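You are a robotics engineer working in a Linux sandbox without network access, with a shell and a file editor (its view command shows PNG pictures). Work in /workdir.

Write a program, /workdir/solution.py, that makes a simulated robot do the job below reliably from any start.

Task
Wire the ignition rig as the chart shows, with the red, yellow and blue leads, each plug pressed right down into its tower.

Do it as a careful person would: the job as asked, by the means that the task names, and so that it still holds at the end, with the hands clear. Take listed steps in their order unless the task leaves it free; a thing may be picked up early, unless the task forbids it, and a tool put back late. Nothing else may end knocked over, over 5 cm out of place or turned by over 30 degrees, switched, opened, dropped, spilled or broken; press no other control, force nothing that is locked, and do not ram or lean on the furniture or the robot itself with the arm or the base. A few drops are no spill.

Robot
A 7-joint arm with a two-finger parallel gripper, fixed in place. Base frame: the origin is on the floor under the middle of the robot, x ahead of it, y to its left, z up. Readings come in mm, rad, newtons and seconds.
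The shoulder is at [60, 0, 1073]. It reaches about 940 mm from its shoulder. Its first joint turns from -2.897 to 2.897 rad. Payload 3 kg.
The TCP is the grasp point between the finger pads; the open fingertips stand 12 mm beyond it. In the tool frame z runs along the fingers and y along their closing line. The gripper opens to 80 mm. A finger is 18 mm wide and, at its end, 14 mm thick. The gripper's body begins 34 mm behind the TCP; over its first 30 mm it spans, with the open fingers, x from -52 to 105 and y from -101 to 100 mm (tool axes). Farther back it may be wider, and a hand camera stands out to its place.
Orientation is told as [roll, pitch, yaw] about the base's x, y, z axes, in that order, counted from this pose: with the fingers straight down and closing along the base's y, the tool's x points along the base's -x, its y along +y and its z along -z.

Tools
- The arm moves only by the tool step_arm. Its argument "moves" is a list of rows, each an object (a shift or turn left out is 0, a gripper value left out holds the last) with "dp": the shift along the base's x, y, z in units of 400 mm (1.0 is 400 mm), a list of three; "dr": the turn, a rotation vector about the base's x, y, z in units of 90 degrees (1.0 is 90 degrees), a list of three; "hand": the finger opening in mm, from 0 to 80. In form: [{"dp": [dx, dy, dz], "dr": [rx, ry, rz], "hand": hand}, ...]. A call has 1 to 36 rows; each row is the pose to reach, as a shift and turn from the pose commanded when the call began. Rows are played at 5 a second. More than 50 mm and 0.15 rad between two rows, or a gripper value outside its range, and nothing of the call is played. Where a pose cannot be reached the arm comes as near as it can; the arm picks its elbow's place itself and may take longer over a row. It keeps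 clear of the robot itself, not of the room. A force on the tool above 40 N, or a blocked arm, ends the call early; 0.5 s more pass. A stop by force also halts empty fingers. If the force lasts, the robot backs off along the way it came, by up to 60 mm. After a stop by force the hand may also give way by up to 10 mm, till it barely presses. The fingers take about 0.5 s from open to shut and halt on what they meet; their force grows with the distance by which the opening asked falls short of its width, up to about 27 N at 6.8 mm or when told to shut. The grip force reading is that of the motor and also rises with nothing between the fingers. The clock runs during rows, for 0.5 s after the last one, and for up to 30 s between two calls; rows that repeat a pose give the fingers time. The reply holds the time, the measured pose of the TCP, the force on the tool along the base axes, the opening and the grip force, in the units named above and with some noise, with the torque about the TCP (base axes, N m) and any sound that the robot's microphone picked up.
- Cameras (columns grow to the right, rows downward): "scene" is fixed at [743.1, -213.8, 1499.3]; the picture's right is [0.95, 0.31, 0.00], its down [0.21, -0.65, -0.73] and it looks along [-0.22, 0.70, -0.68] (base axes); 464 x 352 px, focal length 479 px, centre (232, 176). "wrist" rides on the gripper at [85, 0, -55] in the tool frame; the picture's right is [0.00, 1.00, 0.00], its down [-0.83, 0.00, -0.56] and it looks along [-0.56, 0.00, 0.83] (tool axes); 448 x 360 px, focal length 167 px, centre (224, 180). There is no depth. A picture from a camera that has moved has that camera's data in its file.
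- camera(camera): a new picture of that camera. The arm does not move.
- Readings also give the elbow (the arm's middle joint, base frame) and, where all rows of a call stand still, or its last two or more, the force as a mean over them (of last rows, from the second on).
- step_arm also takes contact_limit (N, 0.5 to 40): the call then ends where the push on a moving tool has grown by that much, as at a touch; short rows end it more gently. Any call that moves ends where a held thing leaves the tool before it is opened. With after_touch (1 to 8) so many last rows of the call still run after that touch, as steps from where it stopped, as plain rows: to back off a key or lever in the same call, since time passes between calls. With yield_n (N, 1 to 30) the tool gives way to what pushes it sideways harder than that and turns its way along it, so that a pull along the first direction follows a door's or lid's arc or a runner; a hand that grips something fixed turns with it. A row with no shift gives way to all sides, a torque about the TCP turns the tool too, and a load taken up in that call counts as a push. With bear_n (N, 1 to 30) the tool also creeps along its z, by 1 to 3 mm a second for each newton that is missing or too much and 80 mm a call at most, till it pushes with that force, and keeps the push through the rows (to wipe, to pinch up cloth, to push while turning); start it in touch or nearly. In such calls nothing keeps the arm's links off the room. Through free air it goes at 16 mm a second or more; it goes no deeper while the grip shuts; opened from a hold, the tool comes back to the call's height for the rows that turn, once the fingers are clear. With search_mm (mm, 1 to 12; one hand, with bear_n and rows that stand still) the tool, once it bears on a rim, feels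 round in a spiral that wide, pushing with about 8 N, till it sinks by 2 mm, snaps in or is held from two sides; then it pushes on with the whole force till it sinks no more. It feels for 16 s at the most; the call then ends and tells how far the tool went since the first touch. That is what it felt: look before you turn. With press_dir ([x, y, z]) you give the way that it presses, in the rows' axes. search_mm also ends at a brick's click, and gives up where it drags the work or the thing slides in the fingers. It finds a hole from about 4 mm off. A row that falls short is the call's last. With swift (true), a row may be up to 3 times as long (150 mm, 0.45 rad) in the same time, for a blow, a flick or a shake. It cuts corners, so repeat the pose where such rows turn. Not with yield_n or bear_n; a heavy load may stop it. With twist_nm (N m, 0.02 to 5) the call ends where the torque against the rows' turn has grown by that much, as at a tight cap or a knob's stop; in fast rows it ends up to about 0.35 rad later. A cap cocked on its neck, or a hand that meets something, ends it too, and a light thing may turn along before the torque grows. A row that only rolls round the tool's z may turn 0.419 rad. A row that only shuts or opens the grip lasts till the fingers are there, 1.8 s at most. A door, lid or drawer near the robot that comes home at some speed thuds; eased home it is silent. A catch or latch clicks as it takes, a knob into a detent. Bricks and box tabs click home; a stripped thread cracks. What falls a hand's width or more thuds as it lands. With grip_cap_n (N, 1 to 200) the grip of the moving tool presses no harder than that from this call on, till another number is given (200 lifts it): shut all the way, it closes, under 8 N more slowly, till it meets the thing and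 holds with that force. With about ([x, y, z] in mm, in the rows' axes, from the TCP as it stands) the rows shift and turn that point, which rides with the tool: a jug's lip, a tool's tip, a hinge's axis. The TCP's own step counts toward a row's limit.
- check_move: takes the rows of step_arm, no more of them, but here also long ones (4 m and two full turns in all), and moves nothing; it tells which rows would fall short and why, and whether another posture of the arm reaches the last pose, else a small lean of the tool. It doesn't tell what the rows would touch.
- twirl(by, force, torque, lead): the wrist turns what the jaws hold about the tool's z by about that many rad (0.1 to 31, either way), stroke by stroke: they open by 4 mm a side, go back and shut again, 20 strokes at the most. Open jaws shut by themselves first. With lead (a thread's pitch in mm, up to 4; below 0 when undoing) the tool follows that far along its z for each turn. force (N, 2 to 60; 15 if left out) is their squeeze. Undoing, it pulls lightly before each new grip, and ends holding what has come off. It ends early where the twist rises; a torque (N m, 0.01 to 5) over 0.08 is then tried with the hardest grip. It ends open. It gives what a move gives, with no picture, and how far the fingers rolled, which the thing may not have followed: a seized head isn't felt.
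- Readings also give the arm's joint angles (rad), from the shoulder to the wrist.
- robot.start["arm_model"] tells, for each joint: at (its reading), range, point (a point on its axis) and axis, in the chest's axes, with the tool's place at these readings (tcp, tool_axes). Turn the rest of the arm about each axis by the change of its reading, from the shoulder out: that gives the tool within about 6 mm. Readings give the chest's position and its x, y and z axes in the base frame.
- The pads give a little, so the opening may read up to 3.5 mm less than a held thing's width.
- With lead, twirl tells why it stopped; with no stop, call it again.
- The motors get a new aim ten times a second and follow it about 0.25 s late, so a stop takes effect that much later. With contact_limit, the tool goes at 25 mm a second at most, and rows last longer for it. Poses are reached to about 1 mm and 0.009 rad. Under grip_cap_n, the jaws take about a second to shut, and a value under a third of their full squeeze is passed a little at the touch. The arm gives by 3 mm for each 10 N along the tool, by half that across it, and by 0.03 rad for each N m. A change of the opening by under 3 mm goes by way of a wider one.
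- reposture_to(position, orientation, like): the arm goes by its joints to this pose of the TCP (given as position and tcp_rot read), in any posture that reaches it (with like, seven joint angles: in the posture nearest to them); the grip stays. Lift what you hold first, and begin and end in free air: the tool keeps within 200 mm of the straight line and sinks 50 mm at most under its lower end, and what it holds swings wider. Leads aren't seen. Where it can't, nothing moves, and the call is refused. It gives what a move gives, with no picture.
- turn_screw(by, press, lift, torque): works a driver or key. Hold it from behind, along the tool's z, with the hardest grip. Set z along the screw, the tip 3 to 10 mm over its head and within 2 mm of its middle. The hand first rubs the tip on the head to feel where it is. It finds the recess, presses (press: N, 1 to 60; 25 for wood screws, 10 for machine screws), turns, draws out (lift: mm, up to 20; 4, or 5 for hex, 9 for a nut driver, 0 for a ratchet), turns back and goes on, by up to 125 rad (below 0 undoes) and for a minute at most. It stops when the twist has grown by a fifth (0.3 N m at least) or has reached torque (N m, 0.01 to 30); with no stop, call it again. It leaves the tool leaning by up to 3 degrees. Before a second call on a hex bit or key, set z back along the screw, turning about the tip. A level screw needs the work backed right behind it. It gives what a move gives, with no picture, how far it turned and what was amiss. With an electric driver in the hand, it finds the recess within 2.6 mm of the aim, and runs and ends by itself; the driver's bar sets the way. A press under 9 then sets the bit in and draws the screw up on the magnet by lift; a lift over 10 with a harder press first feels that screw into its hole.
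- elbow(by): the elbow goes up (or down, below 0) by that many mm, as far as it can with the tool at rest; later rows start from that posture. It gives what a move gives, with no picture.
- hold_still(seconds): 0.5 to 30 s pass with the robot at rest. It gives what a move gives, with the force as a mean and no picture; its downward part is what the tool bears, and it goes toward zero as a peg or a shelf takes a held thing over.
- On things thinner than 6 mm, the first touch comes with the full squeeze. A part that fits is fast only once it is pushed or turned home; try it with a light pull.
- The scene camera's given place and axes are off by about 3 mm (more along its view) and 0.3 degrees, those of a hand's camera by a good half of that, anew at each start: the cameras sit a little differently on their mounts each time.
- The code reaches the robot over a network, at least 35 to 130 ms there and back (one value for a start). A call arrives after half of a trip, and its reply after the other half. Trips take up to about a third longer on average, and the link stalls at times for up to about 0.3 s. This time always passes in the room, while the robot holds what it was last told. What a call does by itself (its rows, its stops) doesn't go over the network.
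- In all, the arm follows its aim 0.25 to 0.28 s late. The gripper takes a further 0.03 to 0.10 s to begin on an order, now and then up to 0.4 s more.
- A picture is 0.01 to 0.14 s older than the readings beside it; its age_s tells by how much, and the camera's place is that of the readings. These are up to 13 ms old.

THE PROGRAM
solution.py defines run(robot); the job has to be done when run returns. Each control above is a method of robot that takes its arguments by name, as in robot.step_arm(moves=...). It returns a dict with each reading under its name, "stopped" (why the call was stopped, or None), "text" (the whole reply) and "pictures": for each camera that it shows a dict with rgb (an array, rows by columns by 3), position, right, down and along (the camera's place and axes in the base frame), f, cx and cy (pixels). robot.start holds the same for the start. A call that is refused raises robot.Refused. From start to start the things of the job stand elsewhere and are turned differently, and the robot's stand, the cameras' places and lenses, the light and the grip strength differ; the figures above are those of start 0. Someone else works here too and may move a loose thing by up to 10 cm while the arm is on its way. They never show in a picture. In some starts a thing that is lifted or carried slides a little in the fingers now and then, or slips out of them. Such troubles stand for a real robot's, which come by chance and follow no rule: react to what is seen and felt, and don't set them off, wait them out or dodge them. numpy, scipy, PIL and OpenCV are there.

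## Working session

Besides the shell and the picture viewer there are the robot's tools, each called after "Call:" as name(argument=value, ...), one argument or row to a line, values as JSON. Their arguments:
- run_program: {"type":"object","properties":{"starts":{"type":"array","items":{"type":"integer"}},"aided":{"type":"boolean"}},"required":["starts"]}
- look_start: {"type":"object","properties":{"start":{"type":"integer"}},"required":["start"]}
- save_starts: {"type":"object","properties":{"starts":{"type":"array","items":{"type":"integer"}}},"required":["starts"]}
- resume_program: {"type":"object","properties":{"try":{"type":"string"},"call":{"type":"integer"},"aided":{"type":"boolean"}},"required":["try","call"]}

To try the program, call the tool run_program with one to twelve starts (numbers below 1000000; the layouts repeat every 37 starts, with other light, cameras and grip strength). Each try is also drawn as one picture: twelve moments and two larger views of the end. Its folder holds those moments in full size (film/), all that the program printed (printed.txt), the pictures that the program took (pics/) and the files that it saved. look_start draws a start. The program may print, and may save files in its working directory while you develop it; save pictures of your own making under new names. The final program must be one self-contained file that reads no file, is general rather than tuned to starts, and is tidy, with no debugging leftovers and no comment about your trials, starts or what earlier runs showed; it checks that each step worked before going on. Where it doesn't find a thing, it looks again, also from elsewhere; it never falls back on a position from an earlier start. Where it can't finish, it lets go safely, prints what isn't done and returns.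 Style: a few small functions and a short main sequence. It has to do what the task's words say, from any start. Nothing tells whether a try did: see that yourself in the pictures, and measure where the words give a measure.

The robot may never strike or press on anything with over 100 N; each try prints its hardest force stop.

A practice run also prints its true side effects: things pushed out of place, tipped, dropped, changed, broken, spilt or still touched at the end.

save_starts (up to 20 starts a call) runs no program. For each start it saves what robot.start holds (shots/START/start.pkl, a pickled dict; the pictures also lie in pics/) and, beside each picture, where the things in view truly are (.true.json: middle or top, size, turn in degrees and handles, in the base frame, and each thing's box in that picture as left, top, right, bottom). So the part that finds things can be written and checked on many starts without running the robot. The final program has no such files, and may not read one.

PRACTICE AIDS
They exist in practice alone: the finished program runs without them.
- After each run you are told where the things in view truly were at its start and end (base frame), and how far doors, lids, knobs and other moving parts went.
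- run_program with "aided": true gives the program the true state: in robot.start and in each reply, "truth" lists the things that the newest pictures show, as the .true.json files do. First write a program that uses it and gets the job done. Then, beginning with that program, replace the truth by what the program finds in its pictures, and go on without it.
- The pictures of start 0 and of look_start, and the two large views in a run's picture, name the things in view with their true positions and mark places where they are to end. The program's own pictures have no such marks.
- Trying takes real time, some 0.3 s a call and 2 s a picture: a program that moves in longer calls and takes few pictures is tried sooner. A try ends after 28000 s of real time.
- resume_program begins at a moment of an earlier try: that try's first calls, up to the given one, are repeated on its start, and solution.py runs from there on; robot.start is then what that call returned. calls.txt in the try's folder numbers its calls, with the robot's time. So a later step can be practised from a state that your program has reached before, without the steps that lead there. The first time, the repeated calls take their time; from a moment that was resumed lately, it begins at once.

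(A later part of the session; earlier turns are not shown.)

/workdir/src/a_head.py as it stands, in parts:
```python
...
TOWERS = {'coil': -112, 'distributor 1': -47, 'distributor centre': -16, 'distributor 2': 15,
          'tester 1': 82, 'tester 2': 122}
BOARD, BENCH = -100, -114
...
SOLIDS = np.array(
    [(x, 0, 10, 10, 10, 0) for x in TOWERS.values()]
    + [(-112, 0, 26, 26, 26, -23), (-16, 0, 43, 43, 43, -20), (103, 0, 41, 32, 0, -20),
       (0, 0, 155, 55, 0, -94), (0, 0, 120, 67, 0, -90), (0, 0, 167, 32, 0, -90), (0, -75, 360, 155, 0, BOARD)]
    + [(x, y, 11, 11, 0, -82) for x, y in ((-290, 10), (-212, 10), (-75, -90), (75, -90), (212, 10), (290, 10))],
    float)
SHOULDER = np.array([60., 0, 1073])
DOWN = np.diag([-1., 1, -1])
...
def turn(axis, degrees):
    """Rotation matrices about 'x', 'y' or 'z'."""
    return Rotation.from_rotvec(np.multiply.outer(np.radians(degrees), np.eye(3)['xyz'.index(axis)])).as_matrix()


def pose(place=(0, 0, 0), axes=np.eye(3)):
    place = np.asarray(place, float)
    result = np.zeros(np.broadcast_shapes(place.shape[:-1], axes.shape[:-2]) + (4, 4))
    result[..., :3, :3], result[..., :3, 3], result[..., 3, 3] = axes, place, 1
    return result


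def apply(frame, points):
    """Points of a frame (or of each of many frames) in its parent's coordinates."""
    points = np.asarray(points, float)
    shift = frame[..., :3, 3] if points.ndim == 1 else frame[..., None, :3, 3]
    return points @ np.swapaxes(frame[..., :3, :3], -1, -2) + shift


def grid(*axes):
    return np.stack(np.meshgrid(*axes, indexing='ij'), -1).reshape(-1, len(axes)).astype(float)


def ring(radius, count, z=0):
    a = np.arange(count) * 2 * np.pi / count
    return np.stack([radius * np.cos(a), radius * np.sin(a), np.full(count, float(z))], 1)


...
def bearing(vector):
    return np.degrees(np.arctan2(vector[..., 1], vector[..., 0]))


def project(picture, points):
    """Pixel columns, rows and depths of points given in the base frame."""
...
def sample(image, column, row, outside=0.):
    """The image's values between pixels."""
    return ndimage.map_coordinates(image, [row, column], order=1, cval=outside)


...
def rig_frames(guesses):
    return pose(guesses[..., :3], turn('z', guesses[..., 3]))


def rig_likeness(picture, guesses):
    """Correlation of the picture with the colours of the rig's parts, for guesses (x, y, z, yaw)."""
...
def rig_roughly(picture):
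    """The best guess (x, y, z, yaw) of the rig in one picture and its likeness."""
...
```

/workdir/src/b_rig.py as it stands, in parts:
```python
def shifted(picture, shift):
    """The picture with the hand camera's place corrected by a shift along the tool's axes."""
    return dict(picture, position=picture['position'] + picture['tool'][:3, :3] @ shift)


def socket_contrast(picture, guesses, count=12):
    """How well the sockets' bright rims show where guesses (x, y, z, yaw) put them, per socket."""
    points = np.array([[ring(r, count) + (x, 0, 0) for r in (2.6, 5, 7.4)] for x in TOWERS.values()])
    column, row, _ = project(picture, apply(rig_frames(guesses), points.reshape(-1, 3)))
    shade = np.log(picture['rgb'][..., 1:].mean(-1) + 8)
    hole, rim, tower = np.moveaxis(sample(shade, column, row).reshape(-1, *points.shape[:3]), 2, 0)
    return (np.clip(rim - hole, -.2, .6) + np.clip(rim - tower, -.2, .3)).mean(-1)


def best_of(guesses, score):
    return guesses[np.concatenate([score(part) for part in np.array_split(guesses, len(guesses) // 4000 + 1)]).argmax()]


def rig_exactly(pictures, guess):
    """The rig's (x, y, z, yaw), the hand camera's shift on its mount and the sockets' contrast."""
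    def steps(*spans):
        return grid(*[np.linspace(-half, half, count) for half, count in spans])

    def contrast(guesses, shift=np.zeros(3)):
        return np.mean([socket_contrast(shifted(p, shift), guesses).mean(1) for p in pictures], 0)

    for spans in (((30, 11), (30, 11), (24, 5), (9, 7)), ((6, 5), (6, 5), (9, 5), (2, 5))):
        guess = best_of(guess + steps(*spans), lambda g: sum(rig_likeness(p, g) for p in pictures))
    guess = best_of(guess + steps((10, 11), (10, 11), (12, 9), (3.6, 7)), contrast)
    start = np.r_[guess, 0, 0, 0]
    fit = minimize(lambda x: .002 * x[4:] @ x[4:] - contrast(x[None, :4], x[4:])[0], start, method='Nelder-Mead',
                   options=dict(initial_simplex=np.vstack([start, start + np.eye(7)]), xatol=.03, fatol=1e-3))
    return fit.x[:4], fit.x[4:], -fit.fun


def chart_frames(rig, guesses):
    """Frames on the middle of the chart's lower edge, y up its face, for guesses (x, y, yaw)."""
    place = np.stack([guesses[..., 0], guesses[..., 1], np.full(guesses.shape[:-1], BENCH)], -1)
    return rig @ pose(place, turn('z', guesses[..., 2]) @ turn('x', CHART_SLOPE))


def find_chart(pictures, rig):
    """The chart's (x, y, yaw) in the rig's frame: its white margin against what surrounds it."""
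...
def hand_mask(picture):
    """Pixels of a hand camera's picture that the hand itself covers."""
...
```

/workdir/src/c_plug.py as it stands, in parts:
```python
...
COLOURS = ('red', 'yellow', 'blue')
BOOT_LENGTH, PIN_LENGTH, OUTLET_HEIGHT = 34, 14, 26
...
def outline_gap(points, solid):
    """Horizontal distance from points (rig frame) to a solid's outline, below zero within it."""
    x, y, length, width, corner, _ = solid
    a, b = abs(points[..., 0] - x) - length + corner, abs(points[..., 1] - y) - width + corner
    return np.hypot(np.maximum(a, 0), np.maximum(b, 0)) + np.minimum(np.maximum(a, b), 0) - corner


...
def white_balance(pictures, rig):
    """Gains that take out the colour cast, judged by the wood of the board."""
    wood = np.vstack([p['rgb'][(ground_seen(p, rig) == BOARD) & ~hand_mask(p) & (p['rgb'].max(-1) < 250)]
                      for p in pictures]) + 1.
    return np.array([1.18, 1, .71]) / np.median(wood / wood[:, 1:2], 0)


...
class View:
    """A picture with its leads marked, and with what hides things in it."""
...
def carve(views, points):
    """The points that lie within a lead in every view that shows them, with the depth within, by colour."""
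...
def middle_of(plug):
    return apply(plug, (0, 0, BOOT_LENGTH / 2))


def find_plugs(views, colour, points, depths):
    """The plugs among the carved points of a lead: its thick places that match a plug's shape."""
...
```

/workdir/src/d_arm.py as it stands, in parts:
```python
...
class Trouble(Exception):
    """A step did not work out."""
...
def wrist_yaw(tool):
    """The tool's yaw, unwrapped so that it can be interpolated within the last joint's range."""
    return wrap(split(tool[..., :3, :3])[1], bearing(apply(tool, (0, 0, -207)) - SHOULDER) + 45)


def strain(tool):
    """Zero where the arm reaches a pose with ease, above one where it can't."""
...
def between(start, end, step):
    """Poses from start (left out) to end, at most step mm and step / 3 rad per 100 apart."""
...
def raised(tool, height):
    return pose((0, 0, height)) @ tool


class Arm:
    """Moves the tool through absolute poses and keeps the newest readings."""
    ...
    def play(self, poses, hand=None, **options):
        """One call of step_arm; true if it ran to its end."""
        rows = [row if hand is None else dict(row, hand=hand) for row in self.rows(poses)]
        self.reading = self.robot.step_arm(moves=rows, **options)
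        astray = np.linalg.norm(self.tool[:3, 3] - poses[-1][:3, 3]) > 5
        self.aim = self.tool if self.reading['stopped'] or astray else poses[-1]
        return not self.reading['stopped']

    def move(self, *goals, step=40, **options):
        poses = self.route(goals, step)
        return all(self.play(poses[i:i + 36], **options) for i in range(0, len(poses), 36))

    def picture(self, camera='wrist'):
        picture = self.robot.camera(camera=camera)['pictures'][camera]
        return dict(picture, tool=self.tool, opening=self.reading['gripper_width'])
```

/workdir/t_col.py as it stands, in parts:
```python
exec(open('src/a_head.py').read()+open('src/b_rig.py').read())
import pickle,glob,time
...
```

```bash
cd /workdir; python3 - <<'E'
s=open('src/b_rig.py').read()
a=s.index('def socket_contrast'); b=s.index('def best_of')
s=s[:a]+'''def socket_contrast(picture, shade, guesses):
    """How well the sockets' bright rims show where guesses (x, y, z, yaw) put them."""
    points = np.array([[ring(r, 12) + (x, 0, 0) for r in (2.6, 5, 7.4)] for x in TOWERS.values()])
    column, row, _ = project(picture, apply(rig_frames(guesses), points.reshape(-1, 3)))
    hole, rim, tower = np.moveaxis(sample(shade, column, row, np.nan).reshape(-1, *points.shape[:3]), 2, 0)
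    return np.nan_to_num(np.clip(rim - hole, -.2, .6) + np.clip(rim - tower, -.2, .3)).mean((1, 2))


'''+s[b:]
a=s.index('def rig_exactly'); b=s.index('def chart_frames')
s=s[:a]+'''def around(guess, *spans):
    return guess + grid(*[np.linspace(-half, half, count) for half, count in spans])


def rig_closer(pictures, guess):
    """A better (x, y, z, yaw) of the rig from its colours in several pictures."""
    for spans in (((30, 11), (30, 11), (24, 5), (9, 7)), ((6, 5), (6, 5), (9, 5), (2, 5))):
        guess = best_of(around(guess, *spans), lambda g: sum(rig_likeness(p, g) for p in pictures))
    return guess


def rig_exactly(pictures, guess):
    """The rig's (x, y, z, yaw), the hand camera's shift on its mount and the sockets' contrast."""
    shades = [np.where(hand_mask(p), np.nan, np.log(p['rgb'][..., 1:].mean(-1) + 8)) for p in pictures]

    def contrast(guesses, shift=np.zeros(3)):
        return np.mean([socket_contrast(shifted(p, shift), s, guesses) for p, s in zip(pictures, shades)], 0)

    guess = best_of(around(guess, (10, 11), (10, 11), (12, 9), (3.6, 7)), contrast)
    found = np.r_[guess, 0, 0, 0]
    for size in (1.5, .5):
        fit = minimize(lambda x: .002 * x[4:] @ x[4:] - contrast(x[None, :4], x[4:])[0], found, method='Nelder-Mead',
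                       options=dict(initial_simplex=np.vstack([found, found + size * np.eye(7)]), xatol=.03))
        found = fit.x
    return found[:4], found[4:], -fit.fun


'''+s[b:]
open('src/b_rig.py','w').write(s)
s=open('src/d_arm.py').read()
a=s.index('    def picture(')
s=s[:a]+'''    def picture(self):
        picture = self.robot.camera(camera='wrist')['pictures']['wrist']
        return shifted(dict(picture, tool=self.tool, opening=self.reading['gripper_width']), self.camera_shift)
'''
open('src/d_arm.py','w').write(s)
E
cat > src/e_world.py <<'E'


# ---------------------------------------------------------------- the workplace

CAMERA = np.array([85., 0, -55])


def hand_points(opening):
    """Points on the fingers and, with some room to spare, on the hand and the wrist (tool frame)."""
    finger = np.vstack([grid([-9, 0, 9], opening / 2 + np.array([0, 7, 14 + max(0, -4 - z) * .4]), [z])
                        for z in (12, 4, -4, -13, -22)])
    return np.vstack([finger, finger * (1, -1, 1),
                      grid([-23, 0, 23], np.linspace(-102, 102, 15), [-31]),
                      grid([-30, 30], np.linspace(-105, 105, 11), [-60, -95]),
                      grid([-40, -56], [-20, 0, 20], [-38, -62, -86]),
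                      grid([55, 80, 95, 110], [-16, 16], [-84]), grid([78, 94, 110], [-16, 0, 16], [-46, -62]),
                      grid([-30, 45], [-92], [-105, -145]),
                      *[ring(60, 8, z) for z in (-125, -180, -240)]])


class World:
    """What is known of the rig, the chart and the leads."""

    def __init__(self, rig):
        self.rig, self.chart, self.gains = rig, None, None
        self.leads = {colour: np.zeros((0, 3)) for colour in COLOURS}
        self.seated = {}

    def local(self, points):
        return apply(np.linalg.inv(self.rig), points)

    def socket(self, tower, outlet=0):
        """The pose of a plug pressed into a tower, its outlet turned so in the rig's frame."""
        return self.rig @ pose((TOWERS[tower], 0, 0), turn('z', outlet))

    def solids(self):
        plugs = [(*self.local(apply(plug, (x, 0, 0)))[:2], r, r, r, top) for plug in self.seated.values()
                 for x, r, top in ((0, 8, BOOT_LENGTH), (12, 5, OUTLET_HEIGHT + 5))]
        return np.vstack([SOLIDS, np.reshape(plugs, (-1, 6))]).astype(np.float32)

    def clearance(self, points):
        """Distance from points to the nearest rigid thing."""
        local = self.local(points).astype(np.float32)
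        least = local[..., 2] - BENCH
        for solid in self.solids():
            side, above = outline_gap(local, solid), local[..., 2] - solid[5]
            least = np.minimum(least, np.hypot(np.maximum(side, 0), np.maximum(above, 0))
                               + np.minimum(np.maximum(side, above), 0))
        if self.chart is not None:
            beyond = abs(apply(np.linalg.inv(self.chart), points) - (0, 148, -100)) - (210, 150, 100)
            least = np.minimum(least, np.linalg.norm(np.maximum(beyond, 0), axis=-1) - 8)
        return least

    def hand_clearance(self, tools, opening):
        return self.clearance(apply(tools, hand_points(opening))).min(-1)

    def lead_points(self, colours=COLOURS):
        return np.vstack([self.leads[colour] for colour in colours])


def crowding(tools, opening, points, spare=0):
    """How many of the points lie in the way of the fingers, and of the hand, coming in along the tool's z."""
    x, y, z = np.moveaxis(apply(np.linalg.inv(tools).astype(np.float32), points), -1, 0)
    y, z = abs(y) - spare, z - spare
    fingers = (abs(x) < 10 + spare) & (y < opening / 2 + 15) & (z < 13) & (z > -34)
    hand = ((abs(x) < 22 + spare) & (y < 101) & (z < -33)) | ((abs(x - 27) < 80 + spare) & (y < 18) & (z < -42))
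    return fingers.sum(-1), hand.sum(-1)


def travel(arm, world, goal, hand=80):
    """Takes the empty hand to a pose, over whatever is in the way."""
    low = min(arm.aim[2, 3], goal[2, 3])
    for height in np.arange(low, max(low, world.rig[2, 3] + 130) + 30, 30):
        goals = [raised(t, max(0, height - t[2, 3])) for t in (arm.aim, goal)] + [goal]
        level = np.array(between(goals[0], goals[1], 20))
        if (world.hand_clearance(level, 80).min() > 20
                and not np.any(crowding(level, 80, world.lead_points(), spare=12))):
            break
    if not (arm.move(goals[0], step=30) and arm.move(goals[1], hand=hand) and arm.move(goal, step=25)):
        raise Trouble('the hand met something on its way')


def viewpoints(world, target, count, nearest, lowest, slant=30):
    """Tool poses from which the hand camera sees the target from well spread directions."""
    yaw, lean, distance = grid(np.arange(-96, 193, 24), [0, 15, 30], nearest + np.arange(0, 180, 20)).T
    axes = turn('z', bearing(target - SHOULDER)) @ turn('y', -lean) @ turn('z', yaw) @ DOWN
    sight = axes @ turn('y', -slant)[:, 2]
    tools = pose(target - sight * distance[:, None] - axes @ CAMERA, axes)
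    usable = ((strain(tools) < .6) & (world.local(tools[:, :3, 3])[:, 2] > lowest)
              & (world.hand_clearance(tools, 80) > 22)
              & ~np.any(crowding(tools, 80, world.lead_points(), spare=15), 0))
    blocked = world.clearance(target - sight[:, None] * np.arange(25, 150, 8)[:, None]).min(1) < 8
    merit = np.where(usable, -.2 * distance - .3 * lean - 60 * blocked - .03 * abs(yaw - 30), -np.inf)
    chosen, apart = [], np.full(len(tools), 55.)
    while len(chosen) < count and np.isfinite(merit).any():
        best = (merit + apart).argmax()
        chosen.append(tools[best])
        apart = np.minimum(apart, np.degrees(np.arccos(np.minimum(sight @ sight[best], 1))))
        merit[apart < 8] = -np.inf
    return chosen


def look_from(arm, world, tools):
    """Pictures from these poses, visited in one sweep of the wrist."""
    tools = sorted(tools, key=wrist_yaw)
    if tools and abs(wrist_yaw(tools[-1]) - wrist_yaw(arm.aim)) < abs(wrist_yaw(tools[0]) - wrist_yaw(arm.aim)):
        tools.reverse()
    pictures = []
    for tool in tools:
        travel(arm, world, tool)
        arm.play([arm.aim])
        pictures.append(arm.picture())
    return pictures


def find_rig(arm):
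    """Finds the rig and the chart, and calibrates the hand camera on the sockets."""
    scene = arm.robot.camera(camera='scene')['pictures']['scene']
    guess, likeness = rig_roughly(scene)
    world = World(rig_frames(guess))
    pictures = []
    for x in sorted((-170, 170), key=lambda x: np.linalg.norm(apply(world.rig, (x, 0, 0)) - arm.aim[:3, 3])):
        pictures += look_from(arm, world, viewpoints(world, apply(world.rig, (x, -20, BOARD)), 1, 330, 170, 22))
    guess = rig_closer(pictures, guess)
    world.rig = rig_frames(guess)
    world.chart = chart_frames(world.rig, find_chart(pictures + [scene], world.rig))
    close = look_from(arm, world, viewpoints(world, world.rig[:3, 3], 4, 135, 55, 18))
    guess, arm.camera_shift, contrast = rig_exactly(close, guess)
    world.rig = rig_frames(guess)
    world.gains = white_balance(pictures + close, world.rig)
    return world, contrast


def survey(arm, world, target, nearest, lowest, reach, count=4):
    """Views of a place, and the carved points of each lead within reach of it."""
    pictures = look_from(arm, world, viewpoints(world, target, count, nearest, lowest))
    views = [View(picture, world.rig, world.gains) for picture in pictures]
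    span = np.arange(-reach, reach + 1, 3.5)
    points = apply(world.rig, grid(span, span, np.arange(BENCH + 3, 70, 3.5)) + world.local(target) * (1, 1, 0))
    carved = {}
    for colour, (points, depths) in carve(views, points).items():
        free = world.clearance(points) > 1
        carved[colour] = points[free], depths[free]
    return views, carved
E
cat > src/x_collect.py <<'E'

def run(robot):
    import pickle
    arm=Arm(robot); log=[]; T=[]
    cam=robot.camera
    class Rb:
        start=robot.start
        def __getattr__(s,n): return getattr(robot,n)
        def camera(s,camera):
            r=cam(camera=camera); T.extend(r.get('truth',[])); return r
    arm.robot=Rb()
    world,c=find_rig(arm); print(c,arm.camera_shift)
    for k,f in enumerate(((-250,0,-80),(0,-130,-80),(250,0,-80))):
        col=COLOURS[k]
        views,carved=survey(arm,world,apply(world.rig,f),260,100,240)
        log.append(dict(col=col,kind='wide',pics=[v.picture for v in views],target=apply(world.rig,f),truth=T[-60:]))
        world.leads={c:carved[c][0][carved[c][1]>0] for c in COLOURS}
        for plug,cost,ov,d in find_plugs(views,col,*carved[col])[:2]:
            views,_=survey(arm,world,middle_of(plug),150,-60,20,3)
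            log.append(dict(col=col,kind='close',pics=[v.picture for v in views],target=middle_of(plug),truth=T[-40:]))
    pickle.dump(dict(log=log,world=world.__dict__,c=c,shift=arm.camera_shift,truth=T),open('log.pkl','wb'))
E
cat src/a_head.py src/b_rig.py src/c_plug.py src/d_arm.py src/e_world.py src/x_collect.py > solution.py
```

```text
(no output)
```

Call:
run_program(
  starts=[0,10,22,30,35,4],
  aided=true,
)

```text
start 0: the program ran to its end; ended at 223 s after 181 calls; force stops 0; side effects: none; picture: runs/009_start0/film.png
truly, at the start (base frame, mm): red lead middle [599.0, 649.0, 783.0]; red plug middle [532.0, 693.0, 753.0], turned -34.0 degrees; red plug middle [508.0, 630.0, 763.0], turned 24.0 degrees; yellow lead middle [477.0, 348.0, 772.0]; yellow plug middle [406.0, 474.0, 778.0], turned -61.0 degrees; yellow plug middle [588.0, 328.0, 782.0], turned -139.0 degrees; blue lead middle [780.0, 306.0, 778.0]; blue plug middle [761.0, 433.0, 762.0], turned -165.0 degrees; blue plug middle [816.0, 282.0, 772.0], turned 2.0 degrees
truly, at the end (base frame, mm): yellow lead middle [477.0, 348.0, 772.0]; yellow plug middle [406.0, 474.0, 778.0], turned -61.0 degrees; yellow plug middle [588.0, 328.0, 782.0], turned -139.0 degrees; blue lead middle [780.0, 306.0, 778.0]; blue plug middle [816.0, 282.0, 772.0], turned 2.0 degrees; ignition rig middle [608.0, 446.0, 804.0], turned -49.0 degrees; ignition board middle [552.0, 396.0, 756.0], turned -49.0 degrees; wiring chart middle [709.0, 691.0, 873.0], turned -42.0 degrees; ear defenders middle [1241.0, 407.0, 781.0], turned -65.0 degrees
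0.18890390848790473 [-0.32812212 -0.19077079  1.15744392]

start 10: the program ran to its end; ended at 210 s after 181 calls; force stops 0; side effects: none; picture: runs/009_start10/film.png
truly, at the start (base frame, mm): red lead middle [449.0, 689.0, 762.0]; red plug middle [438.0, 757.0, 760.0], turned -50.0 degrees; red plug middle [512.0, 688.0, 761.0], turned 68.0 degrees; yellow lead middle [490.0, 368.0, 758.0]; yellow plug middle [402.0, 452.0, 766.0], turned 133.0 degrees; yellow plug middle [571.0, 269.0, 776.0], turned -29.0 degrees; blue lead middle [767.0, 299.0, 764.0]; blue plug middle [808.0, 389.0, 765.0], turned -89.0 degrees; blue plug middle [846.0, 346.0, 761.0], turned -159.0 degrees; ignition board middle [551.0, 396.0, 756.0], turned -45.0 degrees; ignition rig middle [604.0, 449.0, 804.0], turned -45.0 degrees
truly, at the end (base frame, mm): red lead middle [449.0, 689.0, 762.0]; red plug middle [438.0, 757.0, 760.0], turned -50.0 degrees; red plug middle [512.0, 688.0, 761.0], turned 68.0 degrees; yellow lead middle [490.0, 368.0, 758.0]; yellow plug middle [402.0, 452.0, 766.0], turned 133.0 degrees; blue lead middle [767.0, 299.0, 764.0]; blue plug middle [808.0, 389.0, 765.0], turned -89.0 degrees; blue plug middle [846.0, 346.0, 761.0], turned -159.0 degrees; ignition rig middle [604.0, 449.0, 804.0], turned -45.0 degrees; ignition board middle [551.0, 396.0, 756.0], turned -45.0 degrees; wiring chart middle [777.0, 665.0, 873.0], turned -35.0 degrees; ear defenders middle [1276.0, 371.0, 781.0], turned -65.0 degrees; spray can middle [1206.0, 527.0, 829.0], turned -45.0 degrees; lid middle [1206.0, 527.0, 913.0], turned -45.0 degrees
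0.1271228918874488 [0.18766336 1.04746641 0.16007669]

start 22: the program ran to its end; ended at 222 s after 181 calls; force stops 0; side effects: none; picture: runs/009_start22/film.png
truly, at the start (base frame, mm): red lead middle [261.0, 716.0, 764.0]; red plug middle [268.0, 776.0, 775.0], turned 112.0 degrees; yellow lead middle [457.0, 437.0, 763.0]; yellow plug middle [326.0, 491.0, 769.0], turned 81.0 degrees; yellow plug middle [559.0, 388.0, 765.0], turned -14.0 degrees; blue lead middle [673.0, 361.0, 775.0]; blue plug middle [687.0, 437.0, 777.0], turned 15.0 degrees; blue plug middle [722.0, 244.0, 778.0], turned 115.0 degrees; ignition board middle [469.0, 475.0, 756.0], turned -45.0 degrees
truly, at the end (base frame, mm): red lead middle [261.0, 716.0, 764.0]; red plug middle [268.0, 776.0, 775.0], turned 112.0 degrees; yellow lead middle [457.0, 437.0, 763.0]; yellow plug middle [326.0, 491.0, 769.0], turned 81.0 degrees; yellow plug middle [559.0, 388.0, 765.0], turned -14.0 degrees; blue lead middle [673.0, 361.0, 775.0]; blue plug middle [687.0, 437.0, 777.0], turned 15.0 degrees; blue plug middle [722.0, 244.0, 778.0], turned 115.0 degrees; ignition rig middle [522.0, 528.0, 804.0], turned -45.0 degrees; ignition board middle [469.0, 475.0, 756.0], turned -45.0 degrees
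0.6365502063578958 [-0.37736479 -0.28346975  1.29528041]

start 30: the program ran to its end; ended at 214 s after 181 calls; force stops 0; side effects: none; picture: runs/009_start30/film.png
truly, at the start (base frame, mm): red lead middle [389.0, 537.0, 788.0]; red plug middle [327.0, 666.0, 763.0], turned -53.0 degrees; red plug middle [434.0, 558.0, 768.0], turned -71.0 degrees; yellow lead middle [440.0, 285.0, 772.0]; yellow plug middle [359.0, 357.0, 778.0], turned 46.0 degrees; yellow plug middle [531.0, 264.0, 782.0], turned -131.0 degrees; blue lead middle [682.0, 227.0, 772.0]; blue plug middle [727.0, 319.0, 778.0], turned 164.0 degrees; blue plug middle [808.0, 193.0, 778.0], turned -168.0 degrees; ignition rig middle [537.0, 383.0, 804.0], turned -41.0 degrees; ignition board middle [487.0, 327.0, 756.0], turned -41.0 degrees
truly, at the end (base frame, mm): red lead middle [389.0, 537.0, 788.0]; red plug middle [327.0, 666.0, 763.0], turned -53.0 degrees; yellow lead middle [440.0, 285.0, 772.0]; yellow plug middle [359.0, 357.0, 778.0], turned 46.0 degrees; yellow plug middle [531.0, 264.0, 782.0], turned -131.0 degrees; blue lead middle [682.0, 227.0, 772.0]; blue plug middle [727.0, 319.0, 778.0], turned 164.0 degrees; blue plug middle [808.0, 193.0, 778.0], turned -168.0 degrees; ignition rig middle [537.0, 383.0, 804.0], turned -41.0 degrees; wiring chart middle [785.0, 534.0, 873.0], turned -48.0 degrees; ignition board middle [487.0, 327.0, 756.0], turned -41.0 degrees; ear defenders middle [1206.0, 301.0, 781.0], turned -65.0 degrees
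0.7733270223917098 [ 0.64331154 -1.97854418  0.2669818 ]

start 35: the program ran to its end; ended at 211 s after 181 calls; force stops 0; side effects: none; picture: runs/009_start35/film.png
truly, at the start (base frame, mm): red plug middle [-50.0, 665.0, 770.0], turned 93.0 degrees; yellow lead middle [304.0, 415.0, 772.0]; yellow plug middle [204.0, 509.0, 782.0], turned -91.0 degrees; yellow plug middle [409.0, 432.0, 778.0], turned -80.0 degrees; blue lead middle [511.0, 556.0, 767.0]; blue plug middle [499.0, 624.0, 783.0], turned 54.0 degrees; blue plug middle [611.0, 511.0, 773.0], turned -162.0 degrees; ignition board middle [280.0, 526.0, 756.0], turned -2.0 degrees
truly, at the end (base frame, mm): red plug middle [-50.0, 665.0, 770.0], turned 93.0 degrees; yellow lead middle [304.0, 415.0, 772.0]; yellow plug middle [204.0, 509.0, 782.0], turned -91.0 degrees; yellow plug middle [409.0, 432.0, 778.0], turned -80.0 degrees; blue lead middle [511.0, 556.0, 767.0]; blue plug middle [499.0, 624.0, 783.0], turned 54.0 degrees; blue plug middle [611.0, 511.0, 773.0], turned -162.0 degrees; ignition rig middle [282.0, 601.0, 804.0], turned -2.0 degrees; ignition board middle [280.0, 526.0, 756.0], turned -2.0 degrees; wiring chart middle [333.0, 874.0, 873.0], turned 17.0 degrees
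0.09467170727995204 [-0.60696755 -0.90921583 -0.14511056]

start 4: the program ran to its end; ended at 211 s after 181 calls; force stops 0; side effects: none; picture: runs/009_start4/film.png
truly, at the start (base frame, mm): red lead middle [309.0, 554.0, 770.0]; red plug middle [321.0, 661.0, 782.0], turned -136.0 degrees; red plug middle [390.0, 611.0, 778.0], turned -96.0 degrees; yellow lead middle [526.0, 384.0, 786.0]; yellow plug middle [382.0, 439.0, 778.0], turned -5.0 degrees; yellow plug middle [578.0, 294.0, 778.0], turned 31.0 degrees; blue lead middle [737.0, 367.0, 776.0]; blue plug middle [735.0, 424.0, 753.0], turned -26.0 degrees; blue plug middle [782.0, 345.0, 765.0], turned 92.0 degrees
truly, at the end (base frame, mm): red lead middle [309.0, 554.0, 770.0]; red plug middle [321.0, 661.0, 782.0], turned -136.0 degrees; red plug middle [390.0, 611.0, 778.0], turned -96.0 degrees; yellow lead middle [526.0, 384.0, 786.0]; yellow plug middle [382.0, 439.0, 778.0], turned -5.0 degrees; yellow plug middle [578.0, 294.0, 778.0], turned 31.0 degrees; blue lead middle [737.0, 367.0, 776.0]; blue plug middle [735.0, 424.0, 753.0], turned -26.0 degrees; blue plug middle [782.0, 345.0, 765.0], turned 92.0 degrees; ignition rig middle [543.0, 444.0, 804.0], turned -41.0 degrees; ignition board middle [493.0, 388.0, 756.0], turned -41.0 degrees; wiring chart middle [689.0, 697.0, 873.0], turned -40.0 degrees; spray can middle [1135.0, 527.0, 829.0], turned -45.0 degrees; ear defenders middle [1206.0, 371.0, 781.0], turned -65.0 degrees
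0.1417432919720449 [-0.4565959  -0.23724197  0.26279667]
```

```bash
cd /workdir; ls; ls src runs | head -100; cat src/a_head.py src/b_rig.py
```

```text
ba.py
base.py
geo.py
mont.py
pics
rigs.pkl
runs
shots
show.py
solution.py
src
start0
t_col.py
t_data.py
t_hand.py
t_plug.py
t_rig.py
t_rig2.py
v
runs:
002_start1
004_start0
005_start3
006_start3
007_start3
008_start0
008_start10
008_start12
008_start20
008_start22
008_start30
008_start31
008_start33
008_start35
008_start4
008_start6
008_start7
009_start0
009_start10
009_start22
009_start30
009_start35
009_start4

src:
a_head.py
b_rig.py
c_plug.py
d_arm.py
e_world.py
x_collect.py
"""Wires the ignition rig: finds each plug with the hand camera and presses it into its tower.

Lengths are in mm and angles in degrees. A pose is a 4 x 4 matrix. The rig's frame has x along the
row of towers (coil to tester), y towards the chart and z = 0 at the towers' tops. A plug's frame
has its origin where the pin leaves the boot, z up the boot and x along the cable's outlet.
"""
import cv2
import numpy as np
from scipy import ndimage
from scipy.optimize import least_squares, minimize
from scipy.spatial import cKDTree
from scipy.spatial.transform import Rotation

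TOWERS = {'coil': -112, 'distributor 1': -47, 'distributor centre': -16, 'distributor 2': 15,
          'tester 1': 82, 'tester 2': 122}
BOARD, BENCH = -100, -114
USUAL_TOWER_HEIGHT = 855
CHART_SLOPE = 63

# Solids of the rig and its board: (x, y, half length, half width, corner radius, top).
SOLIDS = np.array(
    [(x, 0, 10, 10, 10, 0) for x in TOWERS.values()]
    + [(-112, 0, 26, 26, 26, -23), (-16, 0, 43, 43, 43, -20), (103, 0, 41, 32, 0, -20),
       (0, 0, 155, 55, 0, -94), (0, 0, 120, 67, 0, -90), (0, 0, 167, 32, 0, -90), (0, -75, 360, 155, 0, BOARD)]
    + [(x, y, 11, 11, 0, -82) for x, y in ((-290, 10), (-212, 10), (-75, -90), (75, -90), (212, 10), (290, 10))],
    float)

SHOULDER = np.array([60., 0, 1073])
DOWN = np.diag([-1., 1, -1])


# ---------------------------------------------------------------- geometry

def turn(axis, degrees):
    """Rotation matrices about 'x', 'y' or 'z'."""
    return Rotation.from_rotvec(np.multiply.outer(np.radians(degrees), np.eye(3)['xyz'.index(axis)])).as_matrix()


def pose(place=(0, 0, 0), axes=np.eye(3)):
    place = np.asarray(place, float)
    result = np.zeros(np.broadcast_shapes(place.shape[:-1], axes.shape[:-2]) + (4, 4))
    result[..., :3, :3], result[..., :3, 3], result[..., 3, 3] = axes, place, 1
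    return result


def apply(frame, points):
    """Points of a frame (or of each of many frames) in its parent's coordinates."""
    points = np.asarray(points, float)
    shift = frame[..., :3, 3] if points.ndim == 1 else frame[..., None, :3, 3]
    return points @ np.swapaxes(frame[..., :3, :3], -1, -2) + shift


def grid(*axes):
    return np.stack(np.meshgrid(*axes, indexing='ij'), -1).reshape(-1, len(axes)).astype(float)


def ring(radius, count, z=0):
    a = np.arange(count) * 2 * np.pi / count
    return np.stack([radius * np.cos(a), radius * np.sin(a), np.full(count, float(z))], 1)


def wrap(degrees, middle=0):
    return (degrees - middle + 180) % 360 - 180 + middle


def bearing(vector):
    return np.degrees(np.arctan2(vector[..., 1], vector[..., 0]))


def project(picture, points):
    """Pixel columns, rows and depths of points given in the base frame."""
    axes = np.array([picture['right'], picture['down'], picture['along']])
    local = (points - picture['position']) @ axes.T
    depth = np.maximum(local[..., 2], 1)
    return (picture['cx'] - .5 + picture['f'] * local[..., 0] / depth,
            picture['cy'] - .5 + picture['f'] * local[..., 1] / depth, depth)


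def sample(image, column, row, outside=0.):
    """The image's values between pixels."""
    return ndimage.map_coordinates(image, [row, column], order=1, cval=outside)


# ---------------------------------------------------------------- finding the rig

def log_colours(rgb):
    """Redness, blueness and (weighted down) brightness: light and colour cast only shift them."""
    r, g, b = np.moveaxis(np.log(np.asarray(rgb, np.float32) + 8), -1, 0)
    return np.stack([r - g, b - g, .3 * g])


def rig_frames(guesses):
    return pose(guesses[..., :3], turn('z', guesses[..., 3]))


def rig_likeness(picture, guesses):
    """Correlation of the picture with the colours of the rig's parts, for guesses (x, y, z, yaw)."""
    maroon, cream, steel_blue, wood = (120, 58, 54), (190, 180, 155), (75, 92, 120), (175, 142, 98)
    parts = [(np.vstack([ring(33, 12, -20), ring(15, 6, -20)]) + (-16, 0, 0), maroon),
             (ring(11, 6, -20) + (-112, 0, 0), maroon),
             (grid([70, 86, 103, 120, 136], [-24, 24], [-20]), cream),
             (grid([-145, -75, 45], [-45, 45], [-94]), steel_blue),
             (grid(np.arange(-140, 141, 28), [-44], [-94]), steel_blue),
             (grid(np.arange(-180, 181, 60), [-190, -130, -76], [BOARD]), wood),
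             (grid([-250, -185, 185, 250], [-30, 50], [BOARD]), wood)]
    points = np.vstack([p for p, _ in parts])
    wanted = log_colours(np.vstack([np.tile(c, (len(p), 1)) for p, c in parts]))
    wanted -= wanted.mean(1, keepdims=True)
    column, row, _ = project(picture, apply(rig_frames(guesses), points))
    seen = np.stack([sample(plane, column, row) for plane in log_colours(picture['rgb'])], 1)
    seen -= seen.mean(2, keepdims=True)
    return (seen * wanted).sum((1, 2)) / np.linalg.norm(wanted) / (np.linalg.norm(seen, axis=(1, 2)) + .1)


def rig_roughly(picture):
    """The best guess (x, y, z, yaw) of the rig in one picture and its likeness."""
    places = grid(np.arange(-300, 950, 12), np.arange(-950, 950, 12), [USUAL_TOWER_HEIGHT])
    redness = cv2.GaussianBlur(log_colours(picture['rgb'])[0], (0, 0), 4)
    places = places[np.argsort(-sample(redness, *project(picture, places - (0, 0, 20))[:2], -1))[:250]]
    yaws = np.arange(0, 360, 6)
    guesses = np.array([[*(p + shift), yaw] for yaw, shift in zip(yaws, turn('z', yaws) @ (16, 0, 0)) for p in places])
    best = guesses[rig_likeness(picture, guesses).argmax()]
    guesses = best + grid(np.arange(-14, 15, 2), np.arange(-14, 15, 2), [0], np.arange(-6, 7))
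    likeness = rig_likeness(picture, guesses)
    return guesses[likeness.argmax()], likeness.max()


def shifted(picture, shift):
    """The picture with the hand camera's place corrected by a shift along the tool's axes."""
    return dict(picture, position=picture['position'] + picture['tool'][:3, :3] @ shift)


def socket_contrast(picture, shade, guesses):
    """How well the sockets' bright rims show where guesses (x, y, z, yaw) put them."""
    points = np.array([[ring(r, 12) + (x, 0, 0) for r in (2.6, 5, 7.4)] for x in TOWERS.values()])
    column, row, _ = project(picture, apply(rig_frames(guesses), points.reshape(-1, 3)))
    hole, rim, tower = np.moveaxis(sample(shade, column, row, np.nan).reshape(-1, *points.shape[:3]), 2, 0)
    return np.nan_to_num(np.clip(rim - hole, -.2, .6) + np.clip(rim - tower, -.2, .3)).mean((1, 2))


def best_of(guesses, score):
    return guesses[np.concatenate([score(part) for part in np.array_split(guesses, len(guesses) // 4000 + 1)]).argmax()]


def around(guess, *spans):
    return guess + grid(*[np.linspace(-half, half, count) for half, count in spans])


def rig_closer(pictures, guess):
    """A better (x, y, z, yaw) of the rig from its colours in several pictures."""
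    for spans in (((30, 11), (30, 11), (24, 5), (9, 7)), ((6, 5), (6, 5), (9, 5), (2, 5))):
        guess = best_of(around(guess, *spans), lambda g: sum(rig_likeness(p, g) for p in pictures))
    return guess


def rig_exactly(pictures, guess):
    """The rig's (x, y, z, yaw), the hand camera's shift on its mount and the sockets' contrast."""
    shades = [np.where(hand_mask(p), np.nan, np.log(p['rgb'][..., 1:].mean(-1) + 8)) for p in pictures]

    def contrast(guesses, shift=np.zeros(3)):
        return np.mean([socket_contrast(shifted(p, shift), s, guesses) for p, s in zip(pictures, shades)], 0)

    guess = best_of(around(guess, (10, 11), (10, 11), (12, 9), (3.6, 7)), contrast)
    found = np.r_[guess, 0, 0, 0]
    for size in (1.5, .5):
        fit = minimize(lambda x: .002 * x[4:] @ x[4:] - contrast(x[None, :4], x[4:])[0], found, method='Nelder-Mead',
                       options=dict(initial_simplex=np.vstack([found, found + size * np.eye(7)]), xatol=.03))
        found = fit.x
    return found[:4], found[4:], -fit.fun


def chart_frames(rig, guesses):
    """Frames on the middle of the chart's lower edge, y up its face, for guesses (x, y, yaw)."""
    place = np.stack([guesses[..., 0], guesses[..., 1], np.full(guesses.shape[:-1], BENCH)], -1)
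    return rig @ pose(place, turn('z', guesses[..., 2]) @ turn('x', CHART_SLOPE))


def find_chart(pictures, rig):
    """The chart's (x, y, yaw) in the rig's frame: its white margin against what surrounds it."""
    def margin(inset):
        return np.vstack([grid(np.linspace(-190, 190, 12), [inset], [0]),
                          grid([inset - 210, 210 - inset], np.linspace(20, 220, 6), [0])])

    def contrast(guesses, inset):
        total = 0
        for picture in pictures:
            white = cv2.dilate(np.log(picture['rgb'].min(-1) + 8.), np.ones((3, 3)))
            white[hand_mask(picture)] = np.nan
            inner, outer = (sample(white, *project(picture, apply(chart_frames(rig, guesses), margin(d)))[:2], np.nan)
                            for d in (inset, -inset))
            total = total + np.nansum(np.clip(inner - outer, -.6, .6), 1)
        return total

    guess = best_of(grid(np.arange(-300, 301, 15), np.arange(60, 300, 12), np.arange(-36, 37, 4)),
                    lambda g: contrast(g, 16))
    return best_of(guess + grid(np.arange(-18, 19, 3), np.arange(-15, 16, 3), np.arange(-5, 6)),
                   lambda g: contrast(g, 6))


def hand_mask(picture):
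    """Pixels of a hand camera's picture that the hand itself covers."""
    mask = np.zeros(picture['rgb'].shape[:2], np.uint8)
    if 'tool' in picture:
        inner = picture['opening'] / 2
        parts = [grid([-18, 18], [-101, 101], [-36, -44])]
        for side in (-1, 1):
            parts += [grid([-10, 10], [inner - .5, inner + 14], [-9, 13]) * (1, side, 1),
                      np.vstack([grid([-10, 10], [inner + 2, inner + 15], [-8]),
                                 grid([-12, 12], [inner + 5, inner + 29], [-36])]) * (1, side, 1)]
        for part in parts:
            corners = np.stack(project(picture, apply(picture['tool'], part))[:2], 1)
            cv2.fillConvexPoly(mask, cv2.convexHull(np.round(corners).astype(np.int32)), 1)
        mask[int(project(picture, apply(picture['tool'], (18, 0, -34)))[1]):] = 1
    return mask > 0
```

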